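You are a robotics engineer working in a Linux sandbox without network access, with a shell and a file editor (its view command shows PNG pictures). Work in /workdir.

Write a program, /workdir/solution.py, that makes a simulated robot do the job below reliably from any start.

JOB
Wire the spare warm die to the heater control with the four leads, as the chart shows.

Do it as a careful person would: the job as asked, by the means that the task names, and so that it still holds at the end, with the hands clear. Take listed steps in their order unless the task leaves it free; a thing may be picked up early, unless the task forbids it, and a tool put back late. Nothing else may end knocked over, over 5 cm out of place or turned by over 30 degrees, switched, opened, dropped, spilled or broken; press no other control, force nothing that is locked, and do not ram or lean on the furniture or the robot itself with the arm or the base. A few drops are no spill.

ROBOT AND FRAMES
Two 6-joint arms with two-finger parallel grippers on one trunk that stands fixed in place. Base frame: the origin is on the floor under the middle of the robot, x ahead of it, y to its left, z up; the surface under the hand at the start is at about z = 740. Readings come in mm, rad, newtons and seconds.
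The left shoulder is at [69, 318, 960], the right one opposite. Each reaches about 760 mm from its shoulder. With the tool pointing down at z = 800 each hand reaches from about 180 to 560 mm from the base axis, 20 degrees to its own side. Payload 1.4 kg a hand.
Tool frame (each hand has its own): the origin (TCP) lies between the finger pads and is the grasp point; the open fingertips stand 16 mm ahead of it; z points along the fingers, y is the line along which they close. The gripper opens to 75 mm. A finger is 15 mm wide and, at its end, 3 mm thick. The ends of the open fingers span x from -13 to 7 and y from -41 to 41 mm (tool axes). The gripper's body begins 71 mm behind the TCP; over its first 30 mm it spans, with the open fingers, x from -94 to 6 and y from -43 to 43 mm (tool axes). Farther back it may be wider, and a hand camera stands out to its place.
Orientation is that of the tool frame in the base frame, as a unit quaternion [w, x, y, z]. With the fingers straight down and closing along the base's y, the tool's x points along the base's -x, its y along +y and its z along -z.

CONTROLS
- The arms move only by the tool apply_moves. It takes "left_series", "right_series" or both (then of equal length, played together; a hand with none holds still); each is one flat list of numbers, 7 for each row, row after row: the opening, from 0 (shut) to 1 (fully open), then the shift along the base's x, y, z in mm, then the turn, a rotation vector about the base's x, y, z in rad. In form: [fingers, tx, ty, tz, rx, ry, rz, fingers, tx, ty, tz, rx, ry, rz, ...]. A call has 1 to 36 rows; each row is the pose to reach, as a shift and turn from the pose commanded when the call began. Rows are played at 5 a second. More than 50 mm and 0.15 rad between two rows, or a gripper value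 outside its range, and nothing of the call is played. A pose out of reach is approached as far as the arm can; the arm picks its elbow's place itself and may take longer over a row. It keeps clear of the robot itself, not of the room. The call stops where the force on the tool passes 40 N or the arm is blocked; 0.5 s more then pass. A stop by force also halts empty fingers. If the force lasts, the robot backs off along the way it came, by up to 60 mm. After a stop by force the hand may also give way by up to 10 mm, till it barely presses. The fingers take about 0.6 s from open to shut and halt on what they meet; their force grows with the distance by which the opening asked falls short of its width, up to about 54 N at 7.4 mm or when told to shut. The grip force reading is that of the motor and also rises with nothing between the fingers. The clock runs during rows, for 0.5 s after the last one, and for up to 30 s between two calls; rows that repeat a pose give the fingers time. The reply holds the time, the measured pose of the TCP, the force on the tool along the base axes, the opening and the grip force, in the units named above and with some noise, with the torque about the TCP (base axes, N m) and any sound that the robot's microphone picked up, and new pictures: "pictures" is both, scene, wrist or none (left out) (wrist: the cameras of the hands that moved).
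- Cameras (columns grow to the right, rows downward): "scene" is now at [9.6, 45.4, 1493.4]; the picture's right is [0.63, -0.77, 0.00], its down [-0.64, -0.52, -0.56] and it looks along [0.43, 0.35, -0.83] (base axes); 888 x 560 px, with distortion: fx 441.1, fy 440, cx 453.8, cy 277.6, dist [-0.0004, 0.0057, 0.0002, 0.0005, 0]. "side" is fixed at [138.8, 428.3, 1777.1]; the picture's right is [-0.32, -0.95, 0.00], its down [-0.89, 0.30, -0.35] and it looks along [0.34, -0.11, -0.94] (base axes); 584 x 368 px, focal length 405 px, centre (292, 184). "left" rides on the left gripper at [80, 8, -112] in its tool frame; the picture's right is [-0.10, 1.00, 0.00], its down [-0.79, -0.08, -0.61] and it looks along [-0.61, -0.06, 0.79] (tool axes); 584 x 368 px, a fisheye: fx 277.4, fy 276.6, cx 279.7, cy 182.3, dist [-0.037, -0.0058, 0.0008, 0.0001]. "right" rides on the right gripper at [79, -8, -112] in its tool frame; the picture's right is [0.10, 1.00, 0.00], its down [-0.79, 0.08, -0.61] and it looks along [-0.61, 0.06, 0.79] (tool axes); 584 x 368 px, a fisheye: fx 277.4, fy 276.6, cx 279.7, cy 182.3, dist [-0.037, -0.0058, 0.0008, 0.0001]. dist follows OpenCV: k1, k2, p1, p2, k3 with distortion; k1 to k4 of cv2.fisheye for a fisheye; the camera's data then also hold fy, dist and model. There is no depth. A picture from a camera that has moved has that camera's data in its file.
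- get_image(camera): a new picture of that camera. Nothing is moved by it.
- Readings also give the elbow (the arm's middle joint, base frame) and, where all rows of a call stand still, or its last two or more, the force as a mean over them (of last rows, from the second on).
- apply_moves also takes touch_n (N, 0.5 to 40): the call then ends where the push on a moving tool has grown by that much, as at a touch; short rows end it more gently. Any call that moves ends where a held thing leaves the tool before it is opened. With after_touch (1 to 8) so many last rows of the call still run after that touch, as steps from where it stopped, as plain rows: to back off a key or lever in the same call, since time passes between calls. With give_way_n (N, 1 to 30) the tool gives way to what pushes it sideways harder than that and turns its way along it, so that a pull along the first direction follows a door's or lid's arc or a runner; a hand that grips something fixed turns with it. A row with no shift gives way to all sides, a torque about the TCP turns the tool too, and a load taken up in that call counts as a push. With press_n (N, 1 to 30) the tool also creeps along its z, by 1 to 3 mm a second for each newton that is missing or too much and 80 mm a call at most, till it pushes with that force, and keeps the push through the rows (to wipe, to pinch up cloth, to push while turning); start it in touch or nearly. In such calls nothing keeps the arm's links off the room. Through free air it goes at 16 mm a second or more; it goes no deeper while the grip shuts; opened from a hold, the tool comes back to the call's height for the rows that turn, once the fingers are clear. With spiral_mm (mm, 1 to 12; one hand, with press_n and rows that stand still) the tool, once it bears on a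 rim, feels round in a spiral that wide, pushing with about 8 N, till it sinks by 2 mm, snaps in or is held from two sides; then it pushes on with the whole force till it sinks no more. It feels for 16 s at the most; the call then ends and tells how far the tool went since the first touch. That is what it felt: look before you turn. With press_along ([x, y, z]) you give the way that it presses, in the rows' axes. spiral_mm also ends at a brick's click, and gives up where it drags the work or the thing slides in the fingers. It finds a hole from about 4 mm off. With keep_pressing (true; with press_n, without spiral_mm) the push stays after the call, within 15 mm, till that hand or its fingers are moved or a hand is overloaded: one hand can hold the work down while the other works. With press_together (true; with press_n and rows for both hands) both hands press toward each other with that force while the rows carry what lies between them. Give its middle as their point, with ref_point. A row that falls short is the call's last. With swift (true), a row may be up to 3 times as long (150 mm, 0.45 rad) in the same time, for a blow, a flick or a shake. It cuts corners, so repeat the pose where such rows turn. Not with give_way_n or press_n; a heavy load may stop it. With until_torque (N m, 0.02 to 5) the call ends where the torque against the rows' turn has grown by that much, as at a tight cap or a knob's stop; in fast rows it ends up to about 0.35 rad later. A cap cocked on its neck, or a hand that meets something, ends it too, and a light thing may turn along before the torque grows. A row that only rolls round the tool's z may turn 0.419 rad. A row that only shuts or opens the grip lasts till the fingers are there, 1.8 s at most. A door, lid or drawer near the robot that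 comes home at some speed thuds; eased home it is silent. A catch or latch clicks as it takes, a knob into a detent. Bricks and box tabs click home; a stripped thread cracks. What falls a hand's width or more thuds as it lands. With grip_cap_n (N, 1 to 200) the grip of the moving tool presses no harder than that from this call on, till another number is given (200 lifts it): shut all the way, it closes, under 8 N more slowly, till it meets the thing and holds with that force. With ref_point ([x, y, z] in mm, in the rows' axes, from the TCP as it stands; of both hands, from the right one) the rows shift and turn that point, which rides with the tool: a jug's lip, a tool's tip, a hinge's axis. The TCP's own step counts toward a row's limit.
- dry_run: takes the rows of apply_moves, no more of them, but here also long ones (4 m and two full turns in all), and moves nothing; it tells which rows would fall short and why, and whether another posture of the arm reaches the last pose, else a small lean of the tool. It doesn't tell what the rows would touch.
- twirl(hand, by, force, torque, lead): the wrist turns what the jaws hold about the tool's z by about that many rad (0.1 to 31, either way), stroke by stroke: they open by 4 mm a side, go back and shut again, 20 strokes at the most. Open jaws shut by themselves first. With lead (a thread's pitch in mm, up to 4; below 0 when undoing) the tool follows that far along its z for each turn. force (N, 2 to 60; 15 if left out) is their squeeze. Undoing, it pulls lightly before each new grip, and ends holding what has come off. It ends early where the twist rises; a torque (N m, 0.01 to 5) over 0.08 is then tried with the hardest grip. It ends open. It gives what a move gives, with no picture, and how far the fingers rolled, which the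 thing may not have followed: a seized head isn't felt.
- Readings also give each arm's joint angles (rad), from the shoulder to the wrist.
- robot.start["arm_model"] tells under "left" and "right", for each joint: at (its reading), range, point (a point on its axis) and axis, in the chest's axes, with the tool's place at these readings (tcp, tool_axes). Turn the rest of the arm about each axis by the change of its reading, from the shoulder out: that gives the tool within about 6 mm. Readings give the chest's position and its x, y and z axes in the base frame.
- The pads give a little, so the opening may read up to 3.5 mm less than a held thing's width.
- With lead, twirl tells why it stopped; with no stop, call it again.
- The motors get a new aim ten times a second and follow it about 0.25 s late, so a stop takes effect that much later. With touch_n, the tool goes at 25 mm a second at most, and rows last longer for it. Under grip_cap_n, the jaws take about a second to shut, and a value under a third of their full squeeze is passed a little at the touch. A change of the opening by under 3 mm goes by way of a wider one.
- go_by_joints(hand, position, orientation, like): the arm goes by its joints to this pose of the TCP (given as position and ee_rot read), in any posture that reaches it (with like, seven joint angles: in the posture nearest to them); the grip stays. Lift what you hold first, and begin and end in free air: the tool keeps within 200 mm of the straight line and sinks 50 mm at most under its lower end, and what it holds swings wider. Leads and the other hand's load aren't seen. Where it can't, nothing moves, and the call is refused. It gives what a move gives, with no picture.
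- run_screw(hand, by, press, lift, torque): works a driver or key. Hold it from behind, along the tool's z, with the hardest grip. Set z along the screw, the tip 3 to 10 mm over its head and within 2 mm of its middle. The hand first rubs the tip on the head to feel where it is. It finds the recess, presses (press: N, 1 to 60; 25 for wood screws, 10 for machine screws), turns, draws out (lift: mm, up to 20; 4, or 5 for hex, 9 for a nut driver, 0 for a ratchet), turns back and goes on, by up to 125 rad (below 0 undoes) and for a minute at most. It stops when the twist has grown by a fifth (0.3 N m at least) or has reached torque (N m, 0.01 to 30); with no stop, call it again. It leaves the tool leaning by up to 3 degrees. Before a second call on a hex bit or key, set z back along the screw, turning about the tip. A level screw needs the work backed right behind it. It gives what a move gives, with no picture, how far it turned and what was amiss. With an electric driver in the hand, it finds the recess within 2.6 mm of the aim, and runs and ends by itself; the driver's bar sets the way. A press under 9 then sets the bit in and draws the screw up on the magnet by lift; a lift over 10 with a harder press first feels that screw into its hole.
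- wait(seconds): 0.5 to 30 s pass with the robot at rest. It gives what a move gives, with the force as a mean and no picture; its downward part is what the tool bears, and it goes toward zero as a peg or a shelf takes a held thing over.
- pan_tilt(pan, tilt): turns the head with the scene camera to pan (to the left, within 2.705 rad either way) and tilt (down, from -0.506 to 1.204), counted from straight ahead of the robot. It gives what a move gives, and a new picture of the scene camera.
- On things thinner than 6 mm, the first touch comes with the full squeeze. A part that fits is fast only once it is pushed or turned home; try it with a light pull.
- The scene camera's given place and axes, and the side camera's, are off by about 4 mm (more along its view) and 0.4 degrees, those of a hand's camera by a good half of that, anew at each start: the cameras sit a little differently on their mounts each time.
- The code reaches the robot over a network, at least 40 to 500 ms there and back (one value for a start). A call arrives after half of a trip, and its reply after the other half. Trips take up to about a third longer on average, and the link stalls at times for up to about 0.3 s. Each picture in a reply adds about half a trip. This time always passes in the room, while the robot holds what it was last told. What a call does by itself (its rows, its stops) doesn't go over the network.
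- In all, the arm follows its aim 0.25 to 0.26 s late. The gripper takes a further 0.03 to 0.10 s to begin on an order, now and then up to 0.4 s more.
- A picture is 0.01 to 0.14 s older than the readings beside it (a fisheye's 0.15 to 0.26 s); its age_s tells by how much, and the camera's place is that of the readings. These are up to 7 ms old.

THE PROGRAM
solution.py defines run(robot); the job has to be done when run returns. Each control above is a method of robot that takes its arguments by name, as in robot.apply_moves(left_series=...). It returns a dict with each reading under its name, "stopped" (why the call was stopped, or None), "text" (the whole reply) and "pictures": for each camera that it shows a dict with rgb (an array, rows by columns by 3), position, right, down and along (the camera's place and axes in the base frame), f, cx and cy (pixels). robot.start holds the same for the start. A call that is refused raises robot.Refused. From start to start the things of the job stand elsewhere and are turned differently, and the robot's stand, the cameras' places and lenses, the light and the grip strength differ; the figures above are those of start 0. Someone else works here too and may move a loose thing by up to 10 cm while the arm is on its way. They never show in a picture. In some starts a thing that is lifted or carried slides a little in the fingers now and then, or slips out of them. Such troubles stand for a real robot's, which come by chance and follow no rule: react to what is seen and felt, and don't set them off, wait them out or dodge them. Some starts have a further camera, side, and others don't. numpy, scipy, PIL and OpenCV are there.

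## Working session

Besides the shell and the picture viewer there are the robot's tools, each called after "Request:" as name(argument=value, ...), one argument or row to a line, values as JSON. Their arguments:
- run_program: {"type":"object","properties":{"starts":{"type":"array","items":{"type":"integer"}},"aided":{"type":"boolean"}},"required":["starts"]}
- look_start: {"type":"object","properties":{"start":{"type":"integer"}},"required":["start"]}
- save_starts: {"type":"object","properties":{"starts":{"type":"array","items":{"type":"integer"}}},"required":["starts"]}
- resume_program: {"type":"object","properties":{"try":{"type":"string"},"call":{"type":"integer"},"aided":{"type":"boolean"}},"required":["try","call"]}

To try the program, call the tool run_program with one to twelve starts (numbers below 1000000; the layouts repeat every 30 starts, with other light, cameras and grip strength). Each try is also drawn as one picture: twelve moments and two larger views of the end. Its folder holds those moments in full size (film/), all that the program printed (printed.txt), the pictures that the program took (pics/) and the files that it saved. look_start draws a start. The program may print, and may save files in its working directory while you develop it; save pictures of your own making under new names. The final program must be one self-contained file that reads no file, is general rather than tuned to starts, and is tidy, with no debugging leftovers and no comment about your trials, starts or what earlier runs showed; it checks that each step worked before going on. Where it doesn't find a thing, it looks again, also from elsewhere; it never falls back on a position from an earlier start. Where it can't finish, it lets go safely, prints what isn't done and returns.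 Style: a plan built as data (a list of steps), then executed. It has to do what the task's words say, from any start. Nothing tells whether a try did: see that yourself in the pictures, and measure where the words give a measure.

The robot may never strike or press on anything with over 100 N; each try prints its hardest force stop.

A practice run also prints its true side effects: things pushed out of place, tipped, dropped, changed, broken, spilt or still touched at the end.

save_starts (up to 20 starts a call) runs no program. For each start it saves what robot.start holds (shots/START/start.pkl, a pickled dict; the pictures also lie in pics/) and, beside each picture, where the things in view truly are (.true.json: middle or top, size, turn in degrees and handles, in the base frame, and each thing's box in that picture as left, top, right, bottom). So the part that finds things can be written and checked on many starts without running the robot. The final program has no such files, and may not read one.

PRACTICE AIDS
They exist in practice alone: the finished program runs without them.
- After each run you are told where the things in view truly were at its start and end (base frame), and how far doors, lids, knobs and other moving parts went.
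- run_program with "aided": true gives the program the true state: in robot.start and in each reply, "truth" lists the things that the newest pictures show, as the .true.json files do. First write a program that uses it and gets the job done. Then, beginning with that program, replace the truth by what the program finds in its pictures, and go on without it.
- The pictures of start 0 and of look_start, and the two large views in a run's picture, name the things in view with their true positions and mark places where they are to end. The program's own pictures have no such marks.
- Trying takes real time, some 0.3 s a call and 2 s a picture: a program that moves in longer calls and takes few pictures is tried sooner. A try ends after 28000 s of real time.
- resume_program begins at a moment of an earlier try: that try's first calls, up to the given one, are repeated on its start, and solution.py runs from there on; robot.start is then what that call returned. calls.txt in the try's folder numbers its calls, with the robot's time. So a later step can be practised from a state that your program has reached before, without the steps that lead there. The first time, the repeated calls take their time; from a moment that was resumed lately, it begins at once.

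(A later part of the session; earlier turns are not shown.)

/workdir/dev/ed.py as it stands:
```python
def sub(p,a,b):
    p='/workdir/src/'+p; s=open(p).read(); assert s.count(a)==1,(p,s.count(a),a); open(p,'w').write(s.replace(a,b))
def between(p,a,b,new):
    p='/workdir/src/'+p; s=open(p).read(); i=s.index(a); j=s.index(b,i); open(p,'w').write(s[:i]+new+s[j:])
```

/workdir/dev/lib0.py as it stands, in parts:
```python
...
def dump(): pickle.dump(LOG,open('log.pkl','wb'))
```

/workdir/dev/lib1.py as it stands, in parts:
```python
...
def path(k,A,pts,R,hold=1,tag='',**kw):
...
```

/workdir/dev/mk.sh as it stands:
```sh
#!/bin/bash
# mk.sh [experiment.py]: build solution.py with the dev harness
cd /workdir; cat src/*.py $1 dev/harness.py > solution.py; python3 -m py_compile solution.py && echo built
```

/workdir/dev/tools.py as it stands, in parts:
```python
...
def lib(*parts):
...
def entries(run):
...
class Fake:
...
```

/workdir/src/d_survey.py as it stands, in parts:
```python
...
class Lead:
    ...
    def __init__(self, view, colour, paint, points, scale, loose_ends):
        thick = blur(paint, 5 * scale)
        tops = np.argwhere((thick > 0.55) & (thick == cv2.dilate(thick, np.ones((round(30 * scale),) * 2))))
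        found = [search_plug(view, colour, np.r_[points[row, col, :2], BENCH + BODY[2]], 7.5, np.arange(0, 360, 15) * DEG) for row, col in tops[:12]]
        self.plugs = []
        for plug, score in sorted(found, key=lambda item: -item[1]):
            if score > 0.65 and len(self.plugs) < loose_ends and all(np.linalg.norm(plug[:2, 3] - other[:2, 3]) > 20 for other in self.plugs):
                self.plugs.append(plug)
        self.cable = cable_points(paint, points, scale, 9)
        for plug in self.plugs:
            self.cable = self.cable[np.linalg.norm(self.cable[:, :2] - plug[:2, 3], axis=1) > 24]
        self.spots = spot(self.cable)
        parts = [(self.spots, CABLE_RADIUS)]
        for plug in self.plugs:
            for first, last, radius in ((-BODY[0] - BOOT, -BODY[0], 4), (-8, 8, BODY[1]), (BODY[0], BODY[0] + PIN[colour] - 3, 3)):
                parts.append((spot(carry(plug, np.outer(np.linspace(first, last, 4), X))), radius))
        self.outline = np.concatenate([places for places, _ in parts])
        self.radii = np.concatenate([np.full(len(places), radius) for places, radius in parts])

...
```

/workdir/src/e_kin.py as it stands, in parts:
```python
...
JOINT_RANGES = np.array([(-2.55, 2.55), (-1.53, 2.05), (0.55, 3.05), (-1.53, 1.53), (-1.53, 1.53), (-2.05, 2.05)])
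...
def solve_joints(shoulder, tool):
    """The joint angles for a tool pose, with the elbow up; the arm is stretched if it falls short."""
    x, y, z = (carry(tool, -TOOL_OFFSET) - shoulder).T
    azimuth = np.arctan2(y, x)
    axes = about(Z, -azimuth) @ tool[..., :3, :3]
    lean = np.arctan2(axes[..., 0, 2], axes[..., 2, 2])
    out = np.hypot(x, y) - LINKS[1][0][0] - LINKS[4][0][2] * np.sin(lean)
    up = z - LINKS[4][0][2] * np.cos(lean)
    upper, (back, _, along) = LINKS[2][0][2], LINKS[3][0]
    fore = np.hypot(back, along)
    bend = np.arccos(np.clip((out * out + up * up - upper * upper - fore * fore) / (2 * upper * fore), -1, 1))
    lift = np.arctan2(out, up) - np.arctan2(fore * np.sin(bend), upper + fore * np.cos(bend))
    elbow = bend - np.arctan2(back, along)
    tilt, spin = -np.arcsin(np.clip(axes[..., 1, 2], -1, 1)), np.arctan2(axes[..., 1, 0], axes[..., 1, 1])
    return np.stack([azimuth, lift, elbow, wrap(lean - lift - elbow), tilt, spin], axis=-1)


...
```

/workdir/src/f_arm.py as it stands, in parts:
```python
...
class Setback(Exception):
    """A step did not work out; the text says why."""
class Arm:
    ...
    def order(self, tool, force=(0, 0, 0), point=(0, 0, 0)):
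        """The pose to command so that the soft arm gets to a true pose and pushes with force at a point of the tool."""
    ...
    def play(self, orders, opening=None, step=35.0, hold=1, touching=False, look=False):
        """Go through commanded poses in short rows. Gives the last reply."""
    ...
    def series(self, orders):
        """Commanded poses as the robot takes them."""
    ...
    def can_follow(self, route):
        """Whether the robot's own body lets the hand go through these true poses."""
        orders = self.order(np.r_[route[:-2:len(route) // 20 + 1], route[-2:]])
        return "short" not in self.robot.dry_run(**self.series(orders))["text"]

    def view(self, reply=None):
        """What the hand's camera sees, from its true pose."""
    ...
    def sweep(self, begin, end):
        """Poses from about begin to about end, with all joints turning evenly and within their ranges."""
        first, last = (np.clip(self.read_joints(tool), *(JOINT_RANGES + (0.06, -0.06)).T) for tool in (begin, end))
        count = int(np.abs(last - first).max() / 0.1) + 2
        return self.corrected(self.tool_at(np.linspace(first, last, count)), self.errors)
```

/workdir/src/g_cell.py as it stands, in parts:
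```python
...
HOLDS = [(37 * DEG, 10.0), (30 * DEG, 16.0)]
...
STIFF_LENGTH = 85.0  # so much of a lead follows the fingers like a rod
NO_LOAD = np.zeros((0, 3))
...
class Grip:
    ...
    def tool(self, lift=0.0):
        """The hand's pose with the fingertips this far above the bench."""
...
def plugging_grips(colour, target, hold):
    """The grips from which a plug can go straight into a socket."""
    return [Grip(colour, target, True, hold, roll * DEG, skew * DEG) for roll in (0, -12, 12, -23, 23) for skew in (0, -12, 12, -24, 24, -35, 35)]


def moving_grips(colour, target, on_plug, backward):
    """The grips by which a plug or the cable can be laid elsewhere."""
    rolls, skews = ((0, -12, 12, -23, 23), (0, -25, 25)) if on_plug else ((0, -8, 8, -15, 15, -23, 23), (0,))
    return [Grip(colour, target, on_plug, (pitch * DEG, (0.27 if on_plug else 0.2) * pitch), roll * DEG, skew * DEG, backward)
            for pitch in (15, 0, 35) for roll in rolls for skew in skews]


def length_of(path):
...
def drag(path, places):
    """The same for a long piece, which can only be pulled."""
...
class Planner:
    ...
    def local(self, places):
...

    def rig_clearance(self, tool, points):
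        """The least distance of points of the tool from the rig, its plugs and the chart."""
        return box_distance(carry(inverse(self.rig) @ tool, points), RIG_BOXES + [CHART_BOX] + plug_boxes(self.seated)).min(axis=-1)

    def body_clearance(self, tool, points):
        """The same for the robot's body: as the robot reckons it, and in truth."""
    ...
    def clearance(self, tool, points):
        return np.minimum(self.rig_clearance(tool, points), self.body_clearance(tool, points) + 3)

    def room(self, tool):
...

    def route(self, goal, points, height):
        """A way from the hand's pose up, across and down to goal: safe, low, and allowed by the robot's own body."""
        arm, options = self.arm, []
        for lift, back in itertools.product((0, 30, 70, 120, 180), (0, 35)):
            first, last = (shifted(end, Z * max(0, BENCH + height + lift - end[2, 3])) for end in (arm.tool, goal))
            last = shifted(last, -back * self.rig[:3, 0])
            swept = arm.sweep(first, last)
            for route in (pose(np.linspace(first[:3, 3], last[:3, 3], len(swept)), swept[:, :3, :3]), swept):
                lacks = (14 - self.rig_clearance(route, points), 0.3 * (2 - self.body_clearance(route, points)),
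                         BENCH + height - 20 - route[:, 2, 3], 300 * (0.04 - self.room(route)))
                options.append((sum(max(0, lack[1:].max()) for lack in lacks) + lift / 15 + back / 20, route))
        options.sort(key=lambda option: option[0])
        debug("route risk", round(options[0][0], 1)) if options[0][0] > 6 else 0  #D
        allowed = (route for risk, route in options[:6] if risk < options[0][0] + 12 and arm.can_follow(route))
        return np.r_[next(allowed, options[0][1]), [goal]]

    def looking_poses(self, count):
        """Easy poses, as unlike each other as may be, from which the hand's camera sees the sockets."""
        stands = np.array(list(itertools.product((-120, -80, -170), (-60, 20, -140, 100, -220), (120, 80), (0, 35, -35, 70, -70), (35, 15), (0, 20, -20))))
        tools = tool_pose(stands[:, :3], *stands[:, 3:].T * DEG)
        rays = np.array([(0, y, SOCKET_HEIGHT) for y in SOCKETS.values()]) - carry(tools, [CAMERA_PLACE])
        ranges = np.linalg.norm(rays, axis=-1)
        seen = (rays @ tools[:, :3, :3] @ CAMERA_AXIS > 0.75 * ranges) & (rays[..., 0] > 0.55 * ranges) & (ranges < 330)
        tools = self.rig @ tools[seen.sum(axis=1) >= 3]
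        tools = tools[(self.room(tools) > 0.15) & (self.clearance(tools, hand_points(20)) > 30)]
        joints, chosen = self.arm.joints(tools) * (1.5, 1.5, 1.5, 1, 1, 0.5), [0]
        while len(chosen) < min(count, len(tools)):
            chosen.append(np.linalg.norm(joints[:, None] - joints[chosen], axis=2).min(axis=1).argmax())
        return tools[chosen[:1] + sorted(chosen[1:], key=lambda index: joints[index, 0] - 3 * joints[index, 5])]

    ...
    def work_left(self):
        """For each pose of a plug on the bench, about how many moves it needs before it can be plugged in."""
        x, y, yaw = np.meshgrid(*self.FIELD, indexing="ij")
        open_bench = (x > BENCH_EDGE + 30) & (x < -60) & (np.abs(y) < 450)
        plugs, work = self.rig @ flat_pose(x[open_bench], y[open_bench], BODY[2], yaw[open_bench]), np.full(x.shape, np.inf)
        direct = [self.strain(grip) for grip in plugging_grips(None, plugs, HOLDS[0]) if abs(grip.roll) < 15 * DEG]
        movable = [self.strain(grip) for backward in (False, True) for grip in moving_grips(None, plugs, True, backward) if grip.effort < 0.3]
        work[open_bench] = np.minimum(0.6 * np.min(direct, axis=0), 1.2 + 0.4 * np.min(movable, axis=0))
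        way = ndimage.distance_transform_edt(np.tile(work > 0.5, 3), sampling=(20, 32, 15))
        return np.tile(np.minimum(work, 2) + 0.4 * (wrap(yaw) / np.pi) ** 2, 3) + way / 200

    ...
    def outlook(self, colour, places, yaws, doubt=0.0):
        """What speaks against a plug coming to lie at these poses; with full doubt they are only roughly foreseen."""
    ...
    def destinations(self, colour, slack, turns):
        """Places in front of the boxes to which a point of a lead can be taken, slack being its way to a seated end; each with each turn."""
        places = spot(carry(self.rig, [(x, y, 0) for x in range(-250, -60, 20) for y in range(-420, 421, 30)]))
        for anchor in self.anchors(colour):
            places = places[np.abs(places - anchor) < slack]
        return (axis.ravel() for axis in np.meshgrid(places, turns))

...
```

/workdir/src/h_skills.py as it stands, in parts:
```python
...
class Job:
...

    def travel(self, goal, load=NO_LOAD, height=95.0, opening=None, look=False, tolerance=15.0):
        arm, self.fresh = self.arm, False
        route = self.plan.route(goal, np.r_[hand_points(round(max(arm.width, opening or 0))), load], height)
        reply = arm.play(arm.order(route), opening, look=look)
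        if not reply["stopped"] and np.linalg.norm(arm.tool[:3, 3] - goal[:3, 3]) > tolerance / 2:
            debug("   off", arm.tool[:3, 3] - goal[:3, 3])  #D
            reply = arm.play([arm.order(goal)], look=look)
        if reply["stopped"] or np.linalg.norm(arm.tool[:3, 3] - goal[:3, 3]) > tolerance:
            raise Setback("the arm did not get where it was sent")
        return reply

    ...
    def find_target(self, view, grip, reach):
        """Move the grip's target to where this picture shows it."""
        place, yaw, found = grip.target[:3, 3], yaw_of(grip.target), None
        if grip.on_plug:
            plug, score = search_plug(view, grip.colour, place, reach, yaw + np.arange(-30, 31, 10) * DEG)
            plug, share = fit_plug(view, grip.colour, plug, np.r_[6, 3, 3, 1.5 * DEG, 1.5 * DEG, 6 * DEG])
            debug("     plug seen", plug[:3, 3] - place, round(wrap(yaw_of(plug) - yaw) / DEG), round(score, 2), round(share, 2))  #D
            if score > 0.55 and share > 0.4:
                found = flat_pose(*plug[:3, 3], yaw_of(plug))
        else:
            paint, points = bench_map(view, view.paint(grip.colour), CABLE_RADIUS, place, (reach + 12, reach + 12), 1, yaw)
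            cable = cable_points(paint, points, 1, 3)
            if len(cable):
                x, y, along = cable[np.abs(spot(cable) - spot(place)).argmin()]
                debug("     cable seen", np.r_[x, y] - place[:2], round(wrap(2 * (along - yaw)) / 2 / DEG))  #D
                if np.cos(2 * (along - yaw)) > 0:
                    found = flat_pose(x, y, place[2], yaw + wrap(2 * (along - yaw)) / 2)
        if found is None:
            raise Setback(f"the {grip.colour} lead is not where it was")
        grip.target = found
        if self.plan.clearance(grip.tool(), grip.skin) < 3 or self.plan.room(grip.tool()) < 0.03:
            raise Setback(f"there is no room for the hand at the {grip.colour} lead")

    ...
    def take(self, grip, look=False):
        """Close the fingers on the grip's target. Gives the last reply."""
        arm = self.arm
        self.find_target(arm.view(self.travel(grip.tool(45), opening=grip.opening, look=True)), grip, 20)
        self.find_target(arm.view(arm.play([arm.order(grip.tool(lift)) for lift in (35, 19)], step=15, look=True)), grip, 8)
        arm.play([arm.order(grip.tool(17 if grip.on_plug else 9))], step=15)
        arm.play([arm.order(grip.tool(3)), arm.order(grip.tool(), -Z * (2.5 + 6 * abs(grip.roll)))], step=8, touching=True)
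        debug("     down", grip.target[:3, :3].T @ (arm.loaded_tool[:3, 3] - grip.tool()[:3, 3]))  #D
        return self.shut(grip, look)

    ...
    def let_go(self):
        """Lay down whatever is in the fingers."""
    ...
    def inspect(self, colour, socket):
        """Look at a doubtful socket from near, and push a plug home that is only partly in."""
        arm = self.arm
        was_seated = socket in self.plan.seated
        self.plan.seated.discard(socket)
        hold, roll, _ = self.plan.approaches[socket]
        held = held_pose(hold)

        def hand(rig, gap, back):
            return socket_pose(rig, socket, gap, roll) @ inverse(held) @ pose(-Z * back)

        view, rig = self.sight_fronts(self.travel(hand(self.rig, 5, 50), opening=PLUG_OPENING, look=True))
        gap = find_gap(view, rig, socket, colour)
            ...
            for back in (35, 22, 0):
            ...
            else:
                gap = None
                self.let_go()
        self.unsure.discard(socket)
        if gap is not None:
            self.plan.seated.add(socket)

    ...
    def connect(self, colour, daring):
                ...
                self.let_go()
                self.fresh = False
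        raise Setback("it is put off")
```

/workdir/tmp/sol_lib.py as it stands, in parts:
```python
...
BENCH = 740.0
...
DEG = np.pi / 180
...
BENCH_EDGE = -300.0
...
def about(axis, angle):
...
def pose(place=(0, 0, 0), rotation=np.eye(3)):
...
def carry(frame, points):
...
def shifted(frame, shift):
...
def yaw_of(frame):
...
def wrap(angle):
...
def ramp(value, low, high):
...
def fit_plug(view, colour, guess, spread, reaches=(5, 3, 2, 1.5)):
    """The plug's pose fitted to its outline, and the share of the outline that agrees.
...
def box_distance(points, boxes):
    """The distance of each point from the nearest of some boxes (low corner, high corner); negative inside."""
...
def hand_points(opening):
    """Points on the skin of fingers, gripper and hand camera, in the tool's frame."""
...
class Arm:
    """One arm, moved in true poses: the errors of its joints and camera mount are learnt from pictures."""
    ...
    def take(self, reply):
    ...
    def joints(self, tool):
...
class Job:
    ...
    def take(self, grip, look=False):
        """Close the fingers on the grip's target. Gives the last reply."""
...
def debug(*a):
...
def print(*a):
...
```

```bash
cd /workdir; cat > tmp/b1.py <<'E'
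import sys,re; sys.path.insert(0,'dev')
from tools import *
S=lib(); DEG=S.DEG; np.set_printoptions(precision=2,suppress=True,linewidth=190)
rows=[]
for d in sorted(glob.glob('runs/*')):
    run=d.split('/')[-1]
    if not os.path.exists(d+'/log.pkl') or int(run[:3])<12: continue
    try:
      for n,t,e in entries(run):
        if t=='start': arm=S.Arm(Fake(e),'left')
        elif t=='apply_moves' and 'left_series' in e[0]:
            r=e[1]; arm.take(r); m="meet the robot" in r['text']
            rows.append((run,n,m,arm.reading.copy(),arm.width,re.findall(r"short by [\d.]+ mm",r['text'])))
    except Exception as x: print(run,x)
pickle.dump(rows,open('tmp/b1.pkl','wb'))
for run,n,m,T,w,s in rows:
    P=S.hand_points(round(w)); D=np.array([S.box_distance(S.carry(T,P),[b]) for b in S.ROBOT_BOXES]); b,i=np.unravel_index(D.argmin(),D.shape)
    if m or D.min()<12: print(run[:3],n,'REF' if m else 'ok ','%.0f'%D.min(),b,P[i].round(),S.carry(T,P[i]).round(),arm.joints(T),s[-1][9:] if s else '')
E
python3 tmp/b1.py > tmp/b1.txt; wc -l tmp/b1.txt; grep REF tmp/b1.txt | awk 'NR%2==0' | cut -c1-150 | head -50; grep -c "ok " tmp/b1.txt;  grep "ok " tmp/b1.txt | sort -k4 -n | head -12 | cut -c1-150
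```

```text
342 tmp/b1.txt
018 35 REF -37 1 [ 108.    0. -103.] [  61.  292. 1038.] [ 0.02 -0.52  2.34  1.24 -0.04 -0.07] 10.0 mm
018 37 REF -37 1 [ 108.    0. -103.] [  61.  292. 1038.] [ 0.02 -0.52  2.34  1.25 -0.04 -0.07] 19.0 mm
018 39 REF -37 1 [ 108.    0. -103.] [  61.  292. 1038.] [ 0.02 -0.52  2.34  1.24 -0.04 -0.07] 20.0 mm
018 41 REF -37 1 [ 108.    0. -103.] [  60.  292. 1038.] [ 0.02 -0.52  2.34  1.24 -0.04 -0.07] 21.0 mm
018 43 REF -37 1 [ 108.    0. -103.] [  60.  292. 1038.] [ 0.05 -0.52  2.34  1.25 -0.04 -0.07] 17.0 mm
018 45 REF -37 1 [ 108.    0. -103.] [  60.  292. 1038.] [ 0.05 -0.52  2.34  1.25 -0.04 -0.07] 20.0 mm
018 47 REF -38 1 [ 108.    0. -103.] [  59.  293. 1039.] [ 0.06 -0.53  2.34  1.25 -0.04 -0.06] 19.0 mm
018 49 REF -39 1 [ 108.    0. -103.] [  58.  294. 1040.] [ 0.1  -0.53  2.34  1.26 -0.04 -0.06] 14.0 mm
018 51 REF -39 1 [ 108.    0. -103.] [  58.  294. 1040.] [ 0.1  -0.53  2.34  1.26 -0.04 -0.06] 20.0 mm
018 53 REF -39 1 [ 108.    0. -103.] [  57.  294. 1041.] [ 0.1  -0.53  2.34  1.27 -0.04 -0.06] 18.0 mm
018 55 REF -39 1 [ 108.    0. -103.] [  57.  294. 1041.] [ 0.1  -0.53  2.34  1.27 -0.04 -0.06] 20.0 mm
018 57 REF -39 1 [ 108.    0. -103.] [  57.  295. 1041.] [ 0.11 -0.54  2.34  1.27 -0.04 -0.05] 19.0 mm
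018 59 REF -39 1 [ 108.    0. -103.] [  56.  295. 1041.] [ 0.11 -0.54  2.34  1.27 -0.04 -0.05] 20.0 mm
018 61 REF -39 1 [ 108.    0. -103.] [  56.  295. 1041.] [ 0.11 -0.54  2.34  1.27 -0.04 -0.05] 20.0 mm
018 63 REF -39 1 [ 108.    0. -103.] [  56.  295. 1041.] [ 0.11 -0.54  2.34  1.27 -0.04 -0.05] 20.0 mm
018 65 REF -39 1 [ 108.    0. -103.] [  57.  295. 1041.] [ 0.11 -0.54  2.34  1.27 -0.04 -0.05] 20.0 mm
018 67 REF -38 1 [ 108.    0. -103.] [  56.  296. 1042.] [ 0.12 -0.54  2.34  1.27 -0.04 -0.04] 18.0 mm
018 69 REF -38 1 [ 108.    0. -103.] [  56.  296. 1042.] [ 0.12 -0.54  2.34  1.27 -0.04 -0.04] 21.0 mm
018 71 REF -38 1 [ 108.    0. -103.] [  56.  297. 1042.] [ 0.12 -0.54  2.33  1.27 -0.04 -0.04] 20.0 mm
018 73 REF -37 1 [ 108.    0. -103.] [  55.  297. 1043.] [ 0.13 -0.54  2.33  1.28 -0.04 -0.03] 19.0 mm
018 75 REF -37 1 [ 108.    0. -103.] [  55.  298. 1043.] [ 0.16 -0.54  2.33  1.28 -0.04 -0.02] 18.0 mm
018 77 REF -37 1 [ 108.    0. -103.] [  55.  298. 1043.] [ 0.16 -0.54  2.33  1.28 -0.04 -0.02] 20.0 mm
018 79 REF -36 1 [ 108.    0. -103.] [  55.  300. 1044.] [ 0.17 -0.54  2.33  1.28 -0.04 -0.01] 18.0 mm
018 81 REF -36 1 [ 108.    0. -103.] [  55.  299. 1044.] [ 0.17 -0.54  2.33  1.28 -0.04 -0.01] 20.0 mm
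018 83 REF -35 1 [ 108.    0. -103.] [  54.  300. 1045.] [ 0.19 -0.54  2.33  1.29 -0.04 -0.01] 20.0 mm
021 199 REF 20 0 [ -27.   43. -101.] [172. 416. 854.] [ 0.79  0.05  2.84 -0.11 -0.2  -1.46] 4.0 mm
021 419 REF 16 0 [  6.  43. -71.] [168. 419. 861.] [ 0.92  0.18  2.49  0.52 -0.05 -1.  ] 8.0 mm
023 165 REF 10 0 [-86.  44. -47.] [162. 384. 858.] [-0.04  0.07  2.76  0.43 -0.61 -1.92] 4.0 mm
023 167 REF 10 0 [-86.  44. -47.] [162. 384. 858.] [-0.04  0.08  2.75  0.43 -0.61 -1.92] 7.0 mm
023 283 REF -8 1 [  70.  -23. -103.] [  23.  336. 1031.] [ 1.28 -0.63  2.4   1.32  0.19  0.73] 22.0 mm
023 296 REF 3 1 [  70.  -23. -103.] [  22.  348. 1021.] [ 1.23 -0.54  2.44  1.28  0.17  0.78] 22.0 mm
023 308 REF -9 1 [  70.  -23. -103.] [  28.  336. 1028.] [ 1.19 -0.62  2.42  1.3   0.15  0.68] 24.0 mm
023 321 REF -2 1 [  70.  -23. -103.] [  26.  343. 1022.] [ 1.16 -0.6   2.45  1.27  0.14  0.71] 22.0 mm
023 334 REF 4 1 [  70.  -23. -103.] [  17.  349. 1022.] [ 1.22 -0.6   2.44  1.28  0.14  0.8 ] 21.0 mm
023 346 REF -0 1 [  70.  -23. -103.] [  15.  328. 1036.] [ 1.35 -0.71  2.4   1.3   0.08  0.69] 23.0 mm
023 503 REF 19 1 [  6. -43. -71.] [ 80. 364. 993.] [ 1.19 -0.51  2.44  1.29  0.2   1.09] 19.0 mm
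023 515 REF 22 1 [  6. -43. -71.] [ 74. 367. 994.] [ 1.27 -0.5   2.44  1.3   0.2   1.12] 19.0 mm
023 586 REF 10 1 [  6.  44. -47.] [ 115.  321. 1004.] [ 0.33 -0.51  2.32  1.45 -0.22 -1.1 ] 36.0 mm
023 673 REF -39 1 [ 108.   23. -103.] [  60.  294. 1023.] [ 0.98 -0.7   2.36  1.18 -0.06 -0.2 ] 32.0 mm
023 143 REF -24 1 [  89.  -23. -103.] [  39.  280. 1056.] [-0.49 -0.69  2.3   1.37 -0.04 -0.06] 11.0 mm
023 481 REF 12 1 [  6. -43. -71.] [ 87. 357. 998.] [ 1.11 -0.54  2.44  1.29  0.09  0.86] 6.0 mm
023 493 REF -6 1 [  70.  -23. -103.] [  21.  338. 1028.] [ 1.21 -0.64  2.43  1.29  0.09  0.7 ] 11.0 mm
023 505 REF -2 1 [  70.  -23. -103.] [  17.  343. 1027.] [ 1.19 -0.64  2.44  1.29  0.09  0.76] 24.0 mm
023 517 REF 9 1 [  70.  -23. -103.] [   6.  335. 1034.] [ 1.44 -0.65  2.4   1.31  0.11  0.79] 22.0 mm
023 530 REF 16 1 [  6. -43. -71.] [ 83. 361. 997.] [ 1.19 -0.52  2.43  1.29  0.1   0.88] 7.0 mm
023 542 REF -1 1 [  70.  -23. -103.] [  16.  344. 1028.] [ 1.23 -0.62  2.43  1.29  0.09  0.77] 4.0 mm
023 554 REF -7 1 [  70.  -23. -103.] [  22.  338. 1027.] [ 1.2  -0.64  2.44  1.28  0.1   0.7 ] 9.0 mm
023 566 REF 7 1 [  70.  -23. -103.] [   8.  334. 1034.] [ 1.42 -0.66  2.4   1.31  0.1   0.78] 21.0 mm
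023 578 REF 3 1 [   6.  -43. -101.] [  63.  348. 1045.] [ 1.48 -0.79  2.4   1.3   0.11  0.85] 25.0 mm
023 590 REF -5 1 [  70.  -23. -103.] [  20.  322. 1029.] [ 1.32 -0.78  2.42  1.29  0.11  0.66] 11.0 mm
231
023 128 ok  -32 1 [ 108.   23. -103.] [  73.  288. 1017.] [ 0.55 -0.74  2.35  1.12 -0.02 -0.27] 
023 142 ok  -31 1 [ 108.    0. -103.] [  72.  289. 1049.] [-0.74 -0.49  2.25  1.24 -0.04 -0.02] 
023 37 ok  -31 1 [ 108.   23. -143.] [  74.  314. 1049.] [ 0.62 -0.6   2.33  1.01 -0.15 -0.15] 
023 556 ok  -30 1 [ 108.   23. -103.] [  75.  306. 1038.] [ 1.22 -0.54  2.28  1.22 -0.17 -0.3 ] 
023 548 ok  -25 1 [ 108.   23. -103.] [  80.  309. 1043.] [ 1.23 -0.51  2.26  1.23 -0.18 -0.33] 
019 4742 ok  -22 1 [  89.   23. -103.] [  51.  278. 1058.] [ 0.36 -0.71  2.3   1.39  0.   -0.3 ] 
021 864 ok  -21 1 [  89.  -23. -103.] [  43.  303. 1059.] [ 0.82 -0.72  2.27  1.36  0.03  0.3 ] 
018 217 ok  -19 1 [ 108.  -23. -103.] [  86.  319. 1043.] [ 0.36 -0.49  2.22  1.16 -0.08  0.17] 
021 691 ok  -19 1 [  89.   23. -103.] [  63.  283. 1061.] [ 0.7  -0.67  2.28  1.38  0.02 -0.28] 
014 116 ok  -17 0 [ 108.  -23. -103.] [127. 157. 851.] [-0.59  0.09  2.58  0.2  -0.19 -0.51] 
021 850 ok  -17 1 [  89.  -23. -103.] [  36.  292. 1063.] [ 1.1  -0.77  2.25  1.4   0.05  0.32] 
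014 117 ok  -15 0 [ 108.  -23. -103.] [100. 158. 853.] [-0.66  0.    2.66  0.21 -0.21 -0.58] 
```

```bash
cd /workdir; cp -r src tmp/src_v2; cat > tmp/e1.py <<'E'
from ed import *
# A
sub('d_survey.py','if score > 0.65 and len','if score > 0.9 and len')
# kinematics: never stretch beyond the elbow's range
sub('e_kin.py','''    bend = np.arccos(np.clip((out * out + up * up - upper * upper - fore * fore) / (2 * upper * fore), -1, 1))
''','''    bend = np.arccos(np.clip((out * out + up * up - upper * upper - fore * fore) / (2 * upper * fore), -1, 1))
    bend = np.maximum(bend, JOINT_RANGES[2, 0] + np.arctan2(back, along))
''')
# routes
between('g_cell.py','    def route(self','    def looking_poses','''    def danger(self, route, points, margin):
        """By how much a route falls short of the room that the hand and the joints should have."""
        lacks = np.maximum([14 - self.rig_clearance(route, points), margin - self.body_clearance(route, points), 300 * (0.04 - self.room(route))], 0)
        return (lacks.max(axis=1) + lacks.mean(axis=1)).sum()

    def raised(self, tool, level, points, margin):
        """The best pose at a level above the tool's, and the cost of the way there."""
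        rise = Z * max(0, level - tool[2, 3])
        ways = [shifted(tool, np.linspace(0, rise + aside, 5)) for aside in (0, -35 * self.rig[:3, 0], 40 * X)]
        costs = [self.danger(way, points, margin) / 2 + 2 * (way is not ways[0]) for way in ways]
        return ways[np.argmin(costs)][-1], min(costs)

    def route(self, goal, points, height, margin):
        """A way from the hand's pose up, across and down to goal: low, direct, and clear of the rig and the robot's body."""
        arm, best = self.arm, (np.inf, None)
        for lift in (0, 30, 70, 120, 180):
            (first, up), (last, down) = (self.raised(end, BENCH + height + lift, points, margin) for end in (arm.tool, goal))
            swept = arm.sweep(first, last)
            straight = pose(np.linspace(first[:3, 3], last[:3, 3], len(swept)), swept[:, :3, :3])
            for bulge, route in itertools.product((0, 0.15, -0.15, 0.35, -0.35), (straight, swept)):
                cost = up + down + lift / 15 + 25 * abs(bulge)
                if cost < best[0]:
                    route = shifted(route, (route[:, :3, 3] - arm.shoulder) * np.outer(np.sin(np.linspace(0, np.pi, len(route))), (bulge, bulge, 0)))
                    cost += self.danger(route, points, margin) + max(0, BENCH + height - 20 - route[:, 2, 3].min())
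                    best = min(best, (cost, route), key=lambda option: option[0])
        debug("route risk", round(best[0], 1)) if best[0] > 12 else 0  #D
        return np.r_[best[1], [goal]]

''')
sub('g_cell.py','self.body_clearance(tool, points) + 3)','self.body_clearance(tool, points) - 3)')
sub('f_arm.py','''        orders = self.order(np.r_[route[:-2:len(route) // 20 + 1], route[-2:]])
        return "short" not in self.robot.dry_run(**self.series(orders))["text"]''','''        return "short" not in self.robot.dry_run(**self.series(self.order(route)))["text"]''')
sub('f_arm.py','count = int(np.abs(last - first).max() / 0.1) + 2','count = min(int(np.abs(last - first).max() / 0.1) + 2, 30)')
between('h_skills.py','    def travel(self','        reply = arm.play(arm.order(route), opening, look=look)','''    def travel(self, goal, load=NO_LOAD, height=95.0, opening=None, look=False, tolerance=15.0, onward=()):
        """Move to goal, if the robot's own body allows the poses that are to follow it."""
        arm = self.arm
        points = np.r_[hand_points(round(max(arm.width, opening or 0))), load]
        for margin in (20, 35, 55):
            route = self.plan.route(goal, points, height, margin)
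            if arm.can_follow(np.array([*route, *onward])):
                break
            debug("route refused", margin)  #D
        else:
            if onward:
                raise Setback("the robot's own body is in the way")
''')
sub('h_skills.py','self.travel(grip.tool(45), opening=grip.opening, look=True)), grip, 20)','self.travel(grip.tool(45), opening=grip.opening, look=True, onward=[grip.tool()])), grip, 20)')
# C: the survey stays good until something is touched or found elsewhere
sub('h_skills.py','''        if found is None:
            raise Setback(f"the {grip.colour} lead is not where it was")
        grip.target = found
''','''        if found is None:
            self.fresh = False
            raise Setback(f"the {grip.colour} lead is not where it was")
        grip.target[:] = found
''')
sub('h_skills.py','''        arm.play([arm.order(grip.tool(17 if grip.on_plug else 9))], step=15)
''','''        self.fresh = False
        arm.play([arm.order(grip.tool(17 if grip.on_plug else 9))], step=15)
''')
sub('h_skills.py','''        was_seated = socket in self.plan.seated
''','''        was_seated, self.fresh = socket in self.plan.seated, False
''')
sub('h_skills.py','''                self.let_go()
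                self.fresh = False
''','''                self.let_go()
''')
sub('h_skills.py','''        if reply["stopped"] or np.linalg.norm(arm.tool[:3, 3] - goal[:3, 3]) > tolerance:
''','''        if reply["stopped"] or np.linalg.norm(arm.tool[:3, 3] - goal[:3, 3]) > tolerance:
            self.fresh = False
''')
# F
sub('h_skills.py','''            plug, share = fit_plug(view, grip.colour, plug, np.r_[6, 3, 3, 1.5 * DEG, 1.5 * DEG, 6 * DEG])
''','''            fits = [fit_plug(view, grip.colour, plug @ pose(abs(roll) * 4 * Z, about(X, roll)), np.r_[6, 3, 2.5, 4 * DEG, 1.5 * DEG, 6 * DEG])
                    for roll in (0, 0.5, -0.5)]
            debug("     fits", [round(fit[1], 2) for fit in fits])  #D
            plug, share = max(fits, key=lambda fit: fit[1] + 0.15 * (fit is fits[0]))
''')
sub('h_skills.py','''        place, yaw, found = grip.target[:3, 3], yaw_of(grip.target), None''','''        place, yaw, found = np.r_[grip.target[:2, 3], BENCH + grip.radius], yaw_of(grip.target), None''')
# E
sub('g_cell.py','for roll in (0, -12, 12, -23, 23) for skew in (0, -12, 12, -24, 24, -35, 35)]','for roll in (0, -13, 13) for skew in (0, -12, 12, -24, 24, -35, 35)]')
sub('g_cell.py','for pitch in (15, 0, 35) for roll in rolls for skew in skews]','for pitch in (15, 0, 35) for roll in rolls for skew in skews if abs(roll) < 20 or pitch < 20]')
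sub('g_cell.py','plugging_grips(None, plugs, HOLDS[0]) if abs(grip.roll) < 15 * DEG]','plugging_grips(None, plugs, HOLDS[0])]')
# B
sub('g_cell.py','''        open_bench = (x > BENCH_EDGE + 30) & (x < -60) & (np.abs(y) < 450)
''','''        open_bench = self.open_bench(x + 1j * y)
''')
sub('g_cell.py','''    def rig_clearance(self''','''    def open_bench(self, local):
        """Which places in the rig's frame lie before the boxes and in plain view."""
        ahead = (local * np.exp(1j * yaw_of(self.rig))).real + self.rig[0, 3]
        return (local.real > BENCH_EDGE + 30) & (local.real < -60) & (np.abs(local.imag) < 450) & (ahead > 225)

    def rig_clearance(self''')
sub('g_cell.py','''for y in range(-420, 421, 30)]))
''','''for y in range(-420, 421, 30) if self.open_bench(np.array(x + 1j * y))]))
''')
E
PYTHONPATH=dev python3 tmp/e1.py; grep -n "def best_move" -A 32 src/g_cell.py | head -5; dev/seg 023_start15 161 170 200; dev/seg 023_start15 656 700 200
```

```text
294:    def best_move(self, grip, paths):
295-        """Where to take a gripped lead so that its plugs come to lie well: the cost, and the grip there."""
296-        start, nearest = spot(grip.target[:3, 3]), min(map(length_of, paths))
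297-        turns = np.arange(-120, 121, 15) * DEG if nearest < STIFF_LENGTH else np.arange(-45, 46, 15) * DEG
298-        places, turns = self.destinations(grip.colour, CABLE_LENGTH + BOOT + BODY[0] - nearest - 45, turns)
[161] survey {'red': (1, 28), 'orange': (2, 52), 'green': (0, 43), 'blue': (1, 45)}
[161]   PLUG blue [-85. 215.  88.] -> T2 style 37 0 -35 (1.36, 0.0)
[164]      plug seen [-1.2  8.  -2.2] 4 1.29 0.94
[165]    .. left hand out of reach, approached as far as the arm can: row 4 (row 4: the arm would meet the robot's body; short by 4.0 mm and 0.0 rad)
[165]      plug seen [-0.3  0.8 -0. ] 1 1.28 0.94
[166]    .. left hand out of reach, approached as far as the arm can: row 1 (row 1: the arm would meet the robot's body; short by 5.0 mm and 0.035 rad)
[167]    .. left hand out of reach, approached as far as the arm can: row 1 (row 1: the arm would meet the robot's body; short by 7.0 mm and 0.0 rad)
[167]      down [-1.1  0.6 24.4]
[168]      shut 0.0
[168] PRINT Setback: the blue lead is not properly in the fingers
[656] survey {'red': (1, 41), 'orange': (1, 49), 'green': (0, 42), 'blue': (0, 46)}
[656]   PLUG red [-162. -210.  -53.] -> H1 style 30 0 0 (0.0, 0.0)
[656] route risk 11.6
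[659]      plug seen [-5.   0.7  4.7] 6 1.24 0.81
[660]      plug seen [-6.1  0.1  4.2] -7 1.12 0.86
[662]      down [-6.6  2.6 -4.6]
[663]      shut 6.8
[663] PRINT Setback: the red lead is not properly in the fingers
[666] route risk 10.6
[670] survey {'red': (1, 42), 'orange': (1, 46), 'green': (0, 40), 'blue': (0, 43)}
[670]   PLUG red [-162. -210.  -56.] -> H1 style 30 0 0 (1.2, 1.2)
[670] route risk 11.7
[672]    .. left hand out of reach, approached as far as the arm can: row 10 (row 10: the arm would meet the robot's body; short by 4.0 mm and 0.017 rad)
[672]    off [-310.1  393.8  153.8]
[673]    .. left hand out of reach, approached as far as the arm can: row 1 (row 1: the arm would meet the robot's body; short by 32.0 mm and 0.087 rad)
[673] PRINT Setback: the arm did not get where it was sent
[673] route risk 10.8
[676] survey {'red': (1, 42), 'orange': (1, 46), 'green': (0, 41), 'blue': (0, 42)}
[676]   CABLE red [-226. -120.  125.] -> [-230. -120.   95.] expect [-163. -209.  -53.] style 15 0 180 (0.42, 0.25, [112]) plugs [array([-162., -210.,  -56.])]
[676] route risk 12.9
[679]      cable seen [-1.3 -1.6] -13
[680]      cable seen [-7.2 -6.4] -18
[682]      down [1.8 0.5 4. ]
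[683]      shut 2.0
[688] route risk 9.0
[692] survey {'red': (1, 42), 'orange': (1, 45), 'green': (0, 40), 'blue': (0, 42)}
[692]   PLUG red [-207. -212.  -77.] -> H1 style 30 0 0 (0.0, 0.0)
[692] route risk 12.3
[696]      plug seen [-3.2  2.7  3.3] 2 1.28 1.0
[697]      plug seen [-2.3  1.2  2.4] 0 1.23 0.98
[699]      down [-2.3  1.6 -1.5]
[700]      shut 12.8
[700]      held [5.2 0.6 0.8] 0.65 roll 35
```

```bash
cd /workdir; cat > tmp/e2.py <<'E'
from ed import *
between('g_cell.py','def swing(','class Planner','''def drag(path, places):
    """Where the far end of a long piece of lead gets to, and its heading, when the near end is pulled to places."""
    run = np.r_[0, np.cumsum(np.abs(np.diff(path)))]
    nodes = np.interp(np.linspace(0, run[-1], int(run[-1] / 50) + 2), run, path)
    points = np.tile(nodes[:, None], len(places))
    for share in np.linspace(0, 1, 13)[1:]:
        points[0] = nodes[0] + share * (places - nodes[0])
        for k, link in enumerate(np.abs(np.diff(nodes))):
            way = points[k + 1] - points[k]
            points[k + 1] = points[k] + way * link / np.maximum(np.abs(way), link)
    return points[-1], np.angle(points[-1] - points[-2])


def swing(path, places, turns):
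    """The same for a stiff piece that is also turned."""
    return places + (path[-1] - path[0]) * np.exp(1j * turns), np.angle(path[-1] - path[-2]) + turns


def foresee(path, places, turns):
    """The same for any piece once it is let go, with the doubt (0 to 1) of it. The cable behind a stiff piece springs it partly back."""
    along = np.angle(path[-1] - path[0])
    if length_of(path) > STIFF_LENGTH:
        ends, headings = drag(path, places)
        return ends, headings, ramp(np.abs(ends - path[-1]), 0, 25)
    behind, _ = drag(path[0] - np.exp(1j * along) * np.array([0, 90]), places)
    tension = wrap(np.angle(places - behind) - along - turns)
    return *swing(path, places, turns + 0.45 * tension), np.minimum(length_of(path) / 200 + np.abs(tension) / 4, 1)


''')
between('g_cell.py','        costs[(np.abs(change[:, 0]','        best = costs.argmin()','''        costs[np.abs(change[:, 0] - change[:, 5] - turns) > np.pi / 2] = np.inf
        places, turns, costs = (values[costs < np.inf] for values in (places, turns, costs))
        if not len(places):
            return np.inf, None
        idle = 1
        expected = []  #D
        for path in paths:
            ends, headings, doubt = foresee(path, places, turns)
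            stays = ramp(np.abs(ends - path[-1] + 30 * (np.exp(1j * headings) - np.exp(1j * np.angle(path[-1] - path[-2])))), 45, 15)
            costs += 2 * np.maximum(self.outlook(grip.colour, ends, headings, doubt), 1.5 * stays)
            idle = np.minimum(idle, stays)
            if length_of(path) > STIFF_LENGTH:
                costs += 1.5 * np.maximum(((places - start) * np.exp(-1j * np.angle(path[-1] - start))).real, 0) / length_of(path)
            if length_of(path) < 220:
                costs += 2 * ramp(self.local(swing(path, places, turns)[0]).real, BENCH_EDGE + 45, BENCH_EDGE)
            expected.append((length_of(path), ends, headings))  #D
        costs += 2 * idle
''')
E
PYTHONPATH=dev python3 tmp/e2.py; python3 dev/replan.py 023_start15 110:r 161:b 174:b 258:o 276:o 350:r 368:r 495:o 543:o 625:r 023_start19 121:b 454:o
```

```text
(no output)
```

View /workdir/tmp/a.png

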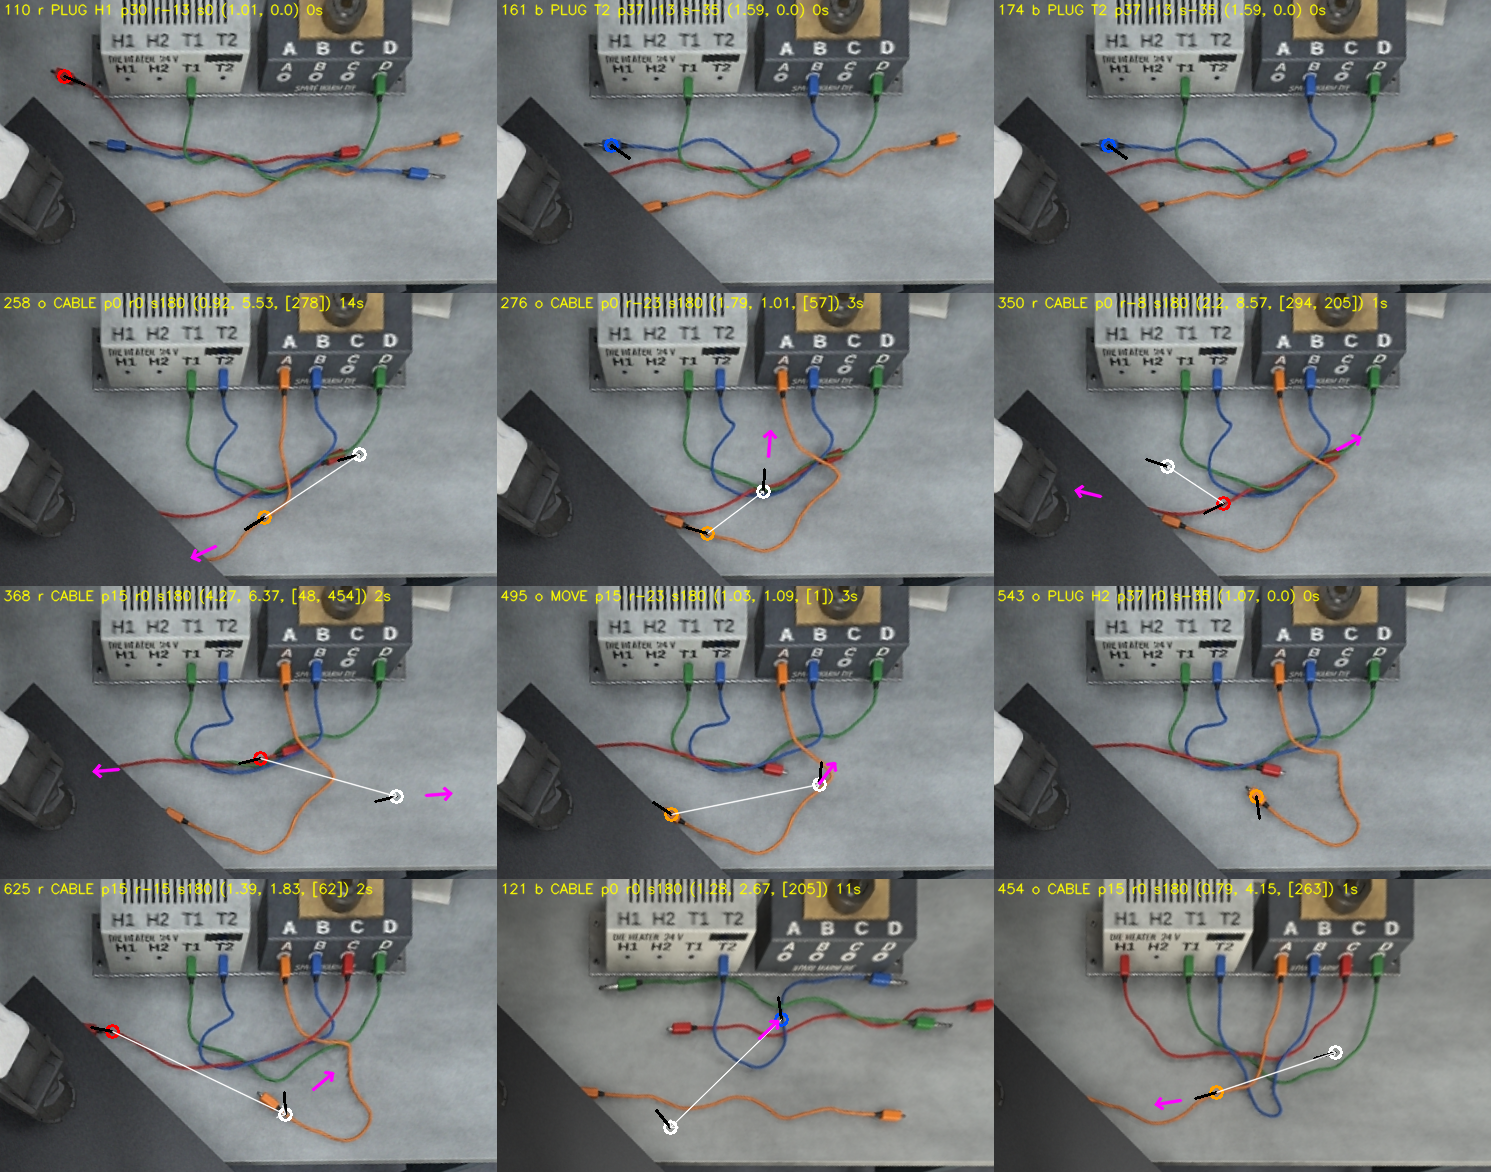

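```bash
cd /workdir; dev/mk.sh
```

```text
built
```

Request:
run_program(
  starts=[15,19,0,1],
  aided=true,
)

```text
start 15: the program ran to its end; ended at 1180 s after 701 calls; force stops 1, the hardest at 40 N; side effects: hl blue lead b is still touched; picture: runs/024_start15/film.png
truly, at the start (base frame, mm): red lead middle [341.0, 284.0, 746.0]; red plug middle [236.0, 496.0, 747.0], turned 148.0 degrees; red plug middle [477.0, 81.0, 747.0], turned 125.0 degrees; orange lead middle [398.0, 112.0, 743.0]; orange plug middle [197.0, 242.0, 747.0], turned 169.0 degrees; orange plug middle [599.0, -17.0, 747.0], turned -63.0 degrees; green lead middle [346.0, 286.0, 743.0]; green plug middle [158.0, 450.0, 747.0], turned 129.0 degrees; green plug middle [534.0, 121.0, 747.0], turned -38.0 degrees; blue lead middle [380.0, 170.0, 744.0]; blue plug middle [220.0, 363.0, 747.0], turned 98.0 degrees; blue plug middle [533.0, -28.0, 747.0], turned -51.0 degrees; wiring chart middle [687.0, 336.0, 903.0], turned -54.0 degrees
truly, at the end (base frame, mm): red lead middle [342.0, 129.0, 756.0]; red plug middle [389.0, 179.0, 747.0], turned 13.0 degrees; red plug middle [521.0, 151.0, 785.0], turned -97.0 degrees; orange lead middle [394.0, 105.0, 743.0]; orange plug middle [197.0, 241.0, 747.0], turned 163.0 degrees; orange plug middle [600.0, -19.0, 747.0], turned -130.0 degrees; green lead middle [433.0, -10.0, 752.0]; green plug middle [304.0, 96.0, 747.0], turned -166.0 degrees; green plug middle [562.0, 124.0, 785.0], turned -100.0 degrees; blue lead middle [371.0, 156.0, 744.0]; blue plug middle [224.0, 358.0, 747.0], turned 18.0 degrees; blue plug middle [538.0, -31.0, 747.0], turned 36.0 degrees; wiring chart middle [687.0, 336.0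, 903.0], turned -54.0 degrees
CAPPED calls 701 cpu 63

start 19: the program ran to its end; ended at 1140 s after 546 calls; force stops 2, the hardest at 42 N; side effects: none; picture: runs/024_start19/film.png
truly, at the start (base frame, mm): red lead middle [544.0, 41.0, 743.0]; red plug middle [367.0, 201.0, 747.0], turned 155.0 degrees; red plug middle [728.0, -111.0, 747.0], turned -57.0 degrees; orange lead middle [346.0, 50.0, 743.0]; orange plug middle [190.0, 232.0, 747.0], turned 158.0 degrees; orange plug middle [503.0, -131.0, 747.0], turned -88.0 degrees; green lead middle [507.0, 131.0, 745.0]; green plug middle [346.0, 317.0, 747.0], turned 118.0 degrees; green plug middle [649.0, -72.0, 747.0], turned -49.0 degrees; blue lead middle [406.0, 229.0, 743.0]; blue plug middle [221.0, 396.0, 747.0], turned 113.0 degrees; blue plug middle [589.0, 60.0, 747.0], turned -24.0 degrees; wiring chart middle [645.0, 397.0, 903.0], turned -51.0 degrees
truly, at the end (base frame, mm): red lead middle [414.0, 130.0, 759.0]; red plug middle [357.0, 314.0, 784.0], turned -133.0 degrees; red plug middle [592.0, 80.0, 785.0], turned 136.0 degrees; orange lead middle [378.0, 201.0, 778.0]; orange plug middle [389.0, 278.0, 786.0], turned 65.0 degrees; orange plug middle [523.0, 148.0, 785.0], turned 139.0 degrees; green lead middle [443.0, 81.0, 770.0]; green plug middle [432.0, 254.0, 785.0], turned -61.0 degrees; green plug middle [632.0, 53.0, 785.0], turned 136.0 degrees; blue lead middle [431.0, 68.0, 771.0]; blue plug middle [466.0, 220.0, 785.0], turned 143.0 degrees; blue plug middle [565.0, 121.0, 785.0], turned -45.0 degrees
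All four leads are plugged in as the chart shows. calls 546 cpu 62

start 0: the program ran to its end; ended at 644 s after 315 calls; force stops 0; side effects: none; picture: runs/024_start0/film.png
truly, at the start (base frame, mm): red lead middle [403.0, 276.0, 743.0]; red plug middle [426.0, 515.0, 747.0], turned 123.0 degrees; red plug middle [381.0, 38.0, 747.0], turned -142.0 degrees; orange lead middle [301.0, 295.0, 743.0]; orange plug middle [279.0, 534.0, 747.0], turned 122.0 degrees; orange plug middle [325.0, 57.0, 747.0], turned -123.0 degrees; green lead middle [502.0, 299.0, 743.0]; green plug middle [499.0, 549.0, 747.0], turned 82.0 degrees; green plug middle [502.0, 49.0, 747.0], turned -85.0 degrees; blue lead middle [521.0, 434.0, 743.0]; blue plug middle [523.0, 684.0, 747.0], turned 59.0 degrees; blue plug middle [523.0, 184.0, 747.0], turned -87.0 degrees
truly, at the end (base frame, mm): red lead middle [433.0, 350.0, 760.0]; red plug middle [524.0, 520.0, 785.0], turned 56.0 degrees; red plug middle [525.0, 188.0, 785.0], turned -171.0 degrees; orange lead middle [404.0, 380.0, 761.0]; orange plug middle [524.0, 472.0, 785.0], turned -151.0 degrees; orange plug middle [525.0, 284.0, 785.0], turned 82.0 degrees; green lead middle [426.0, 287.0, 762.0]; green plug middle [535.0, 424.0, 785.0], turned -123.0 degrees; green plug middle [535.0, 140.0, 785.0], turned 74.0 degrees; blue lead middle [406.0, 324.0, 775.0]; blue plug middle [535.0, 376.0, 785.0], turned 105.0 degrees; blue plug middle [535.0, 236.0, 785.0], turned -90.0 degrees
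All four leads are plugged in as the chart shows. calls 315 cpu 45

start 1: the program ran to its end; ended at 837 s after 401 calls; force stops 1, the hardest at 41 N; side effects: none; picture: runs/024_start1/film.png
truly, at the start (base frame, mm): red lead middle [402.0, 376.0, 744.0]; red plug middle [346.0, 606.0, 747.0], turned 122.0 degrees; red plug middle [445.0, 142.0, 747.0], turned -178.0 degrees; orange lead middle [321.0, 237.0, 743.0]; orange plug middle [294.0, 475.0, 747.0], turned 124.0 degrees; orange plug middle [351.0, -1.0, 747.0], turned -122.0 degrees; green lead middle [518.0, 255.0, 744.0]; green plug middle [475.0, 505.0, 747.0], turned -93.0 degrees; green plug middle [593.0, 19.0, 747.0], turned -126.0 degrees; blue lead middle [415.0, 415.0, 745.0]; blue plug middle [424.0, 662.0, 747.0], turned 17.0 degrees; blue plug middle [381.0, 171.0, 747.0], turned -101.0 degrees
truly, at the end (base frame, mm): red lead middle [439.0, 369.0, 761.0]; red plug middle [525.0, 520.0, 785.0], turned -151.0 degrees; red plug middle [525.0, 188.0, 785.0], turned -87.0 degrees; orange lead middle [412.0, 353.0, 762.0]; orange plug middle [525.0, 472.0, 785.0], turned -114.0 degrees; orange plug middle [524.0, 284.0, 786.0], turned 26.0 degrees; green lead middle [426.0, 264.0, 760.0]; green plug middle [535.0, 424.0, 785.0], turned -121.0 degrees; green plug middle [535.0, 140.0, 785.0], turned -141.0 degrees; blue lead middle [417.0, 341.0, 761.0]; blue plug middle [535.0, 376.0, 785.0], turned -81.0 degrees; blue plug middle [534.0, 236.0, 785.0], turned -80.0 degrees
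All four leads are plugged in as the chart shows. calls 401 cpu 59
```

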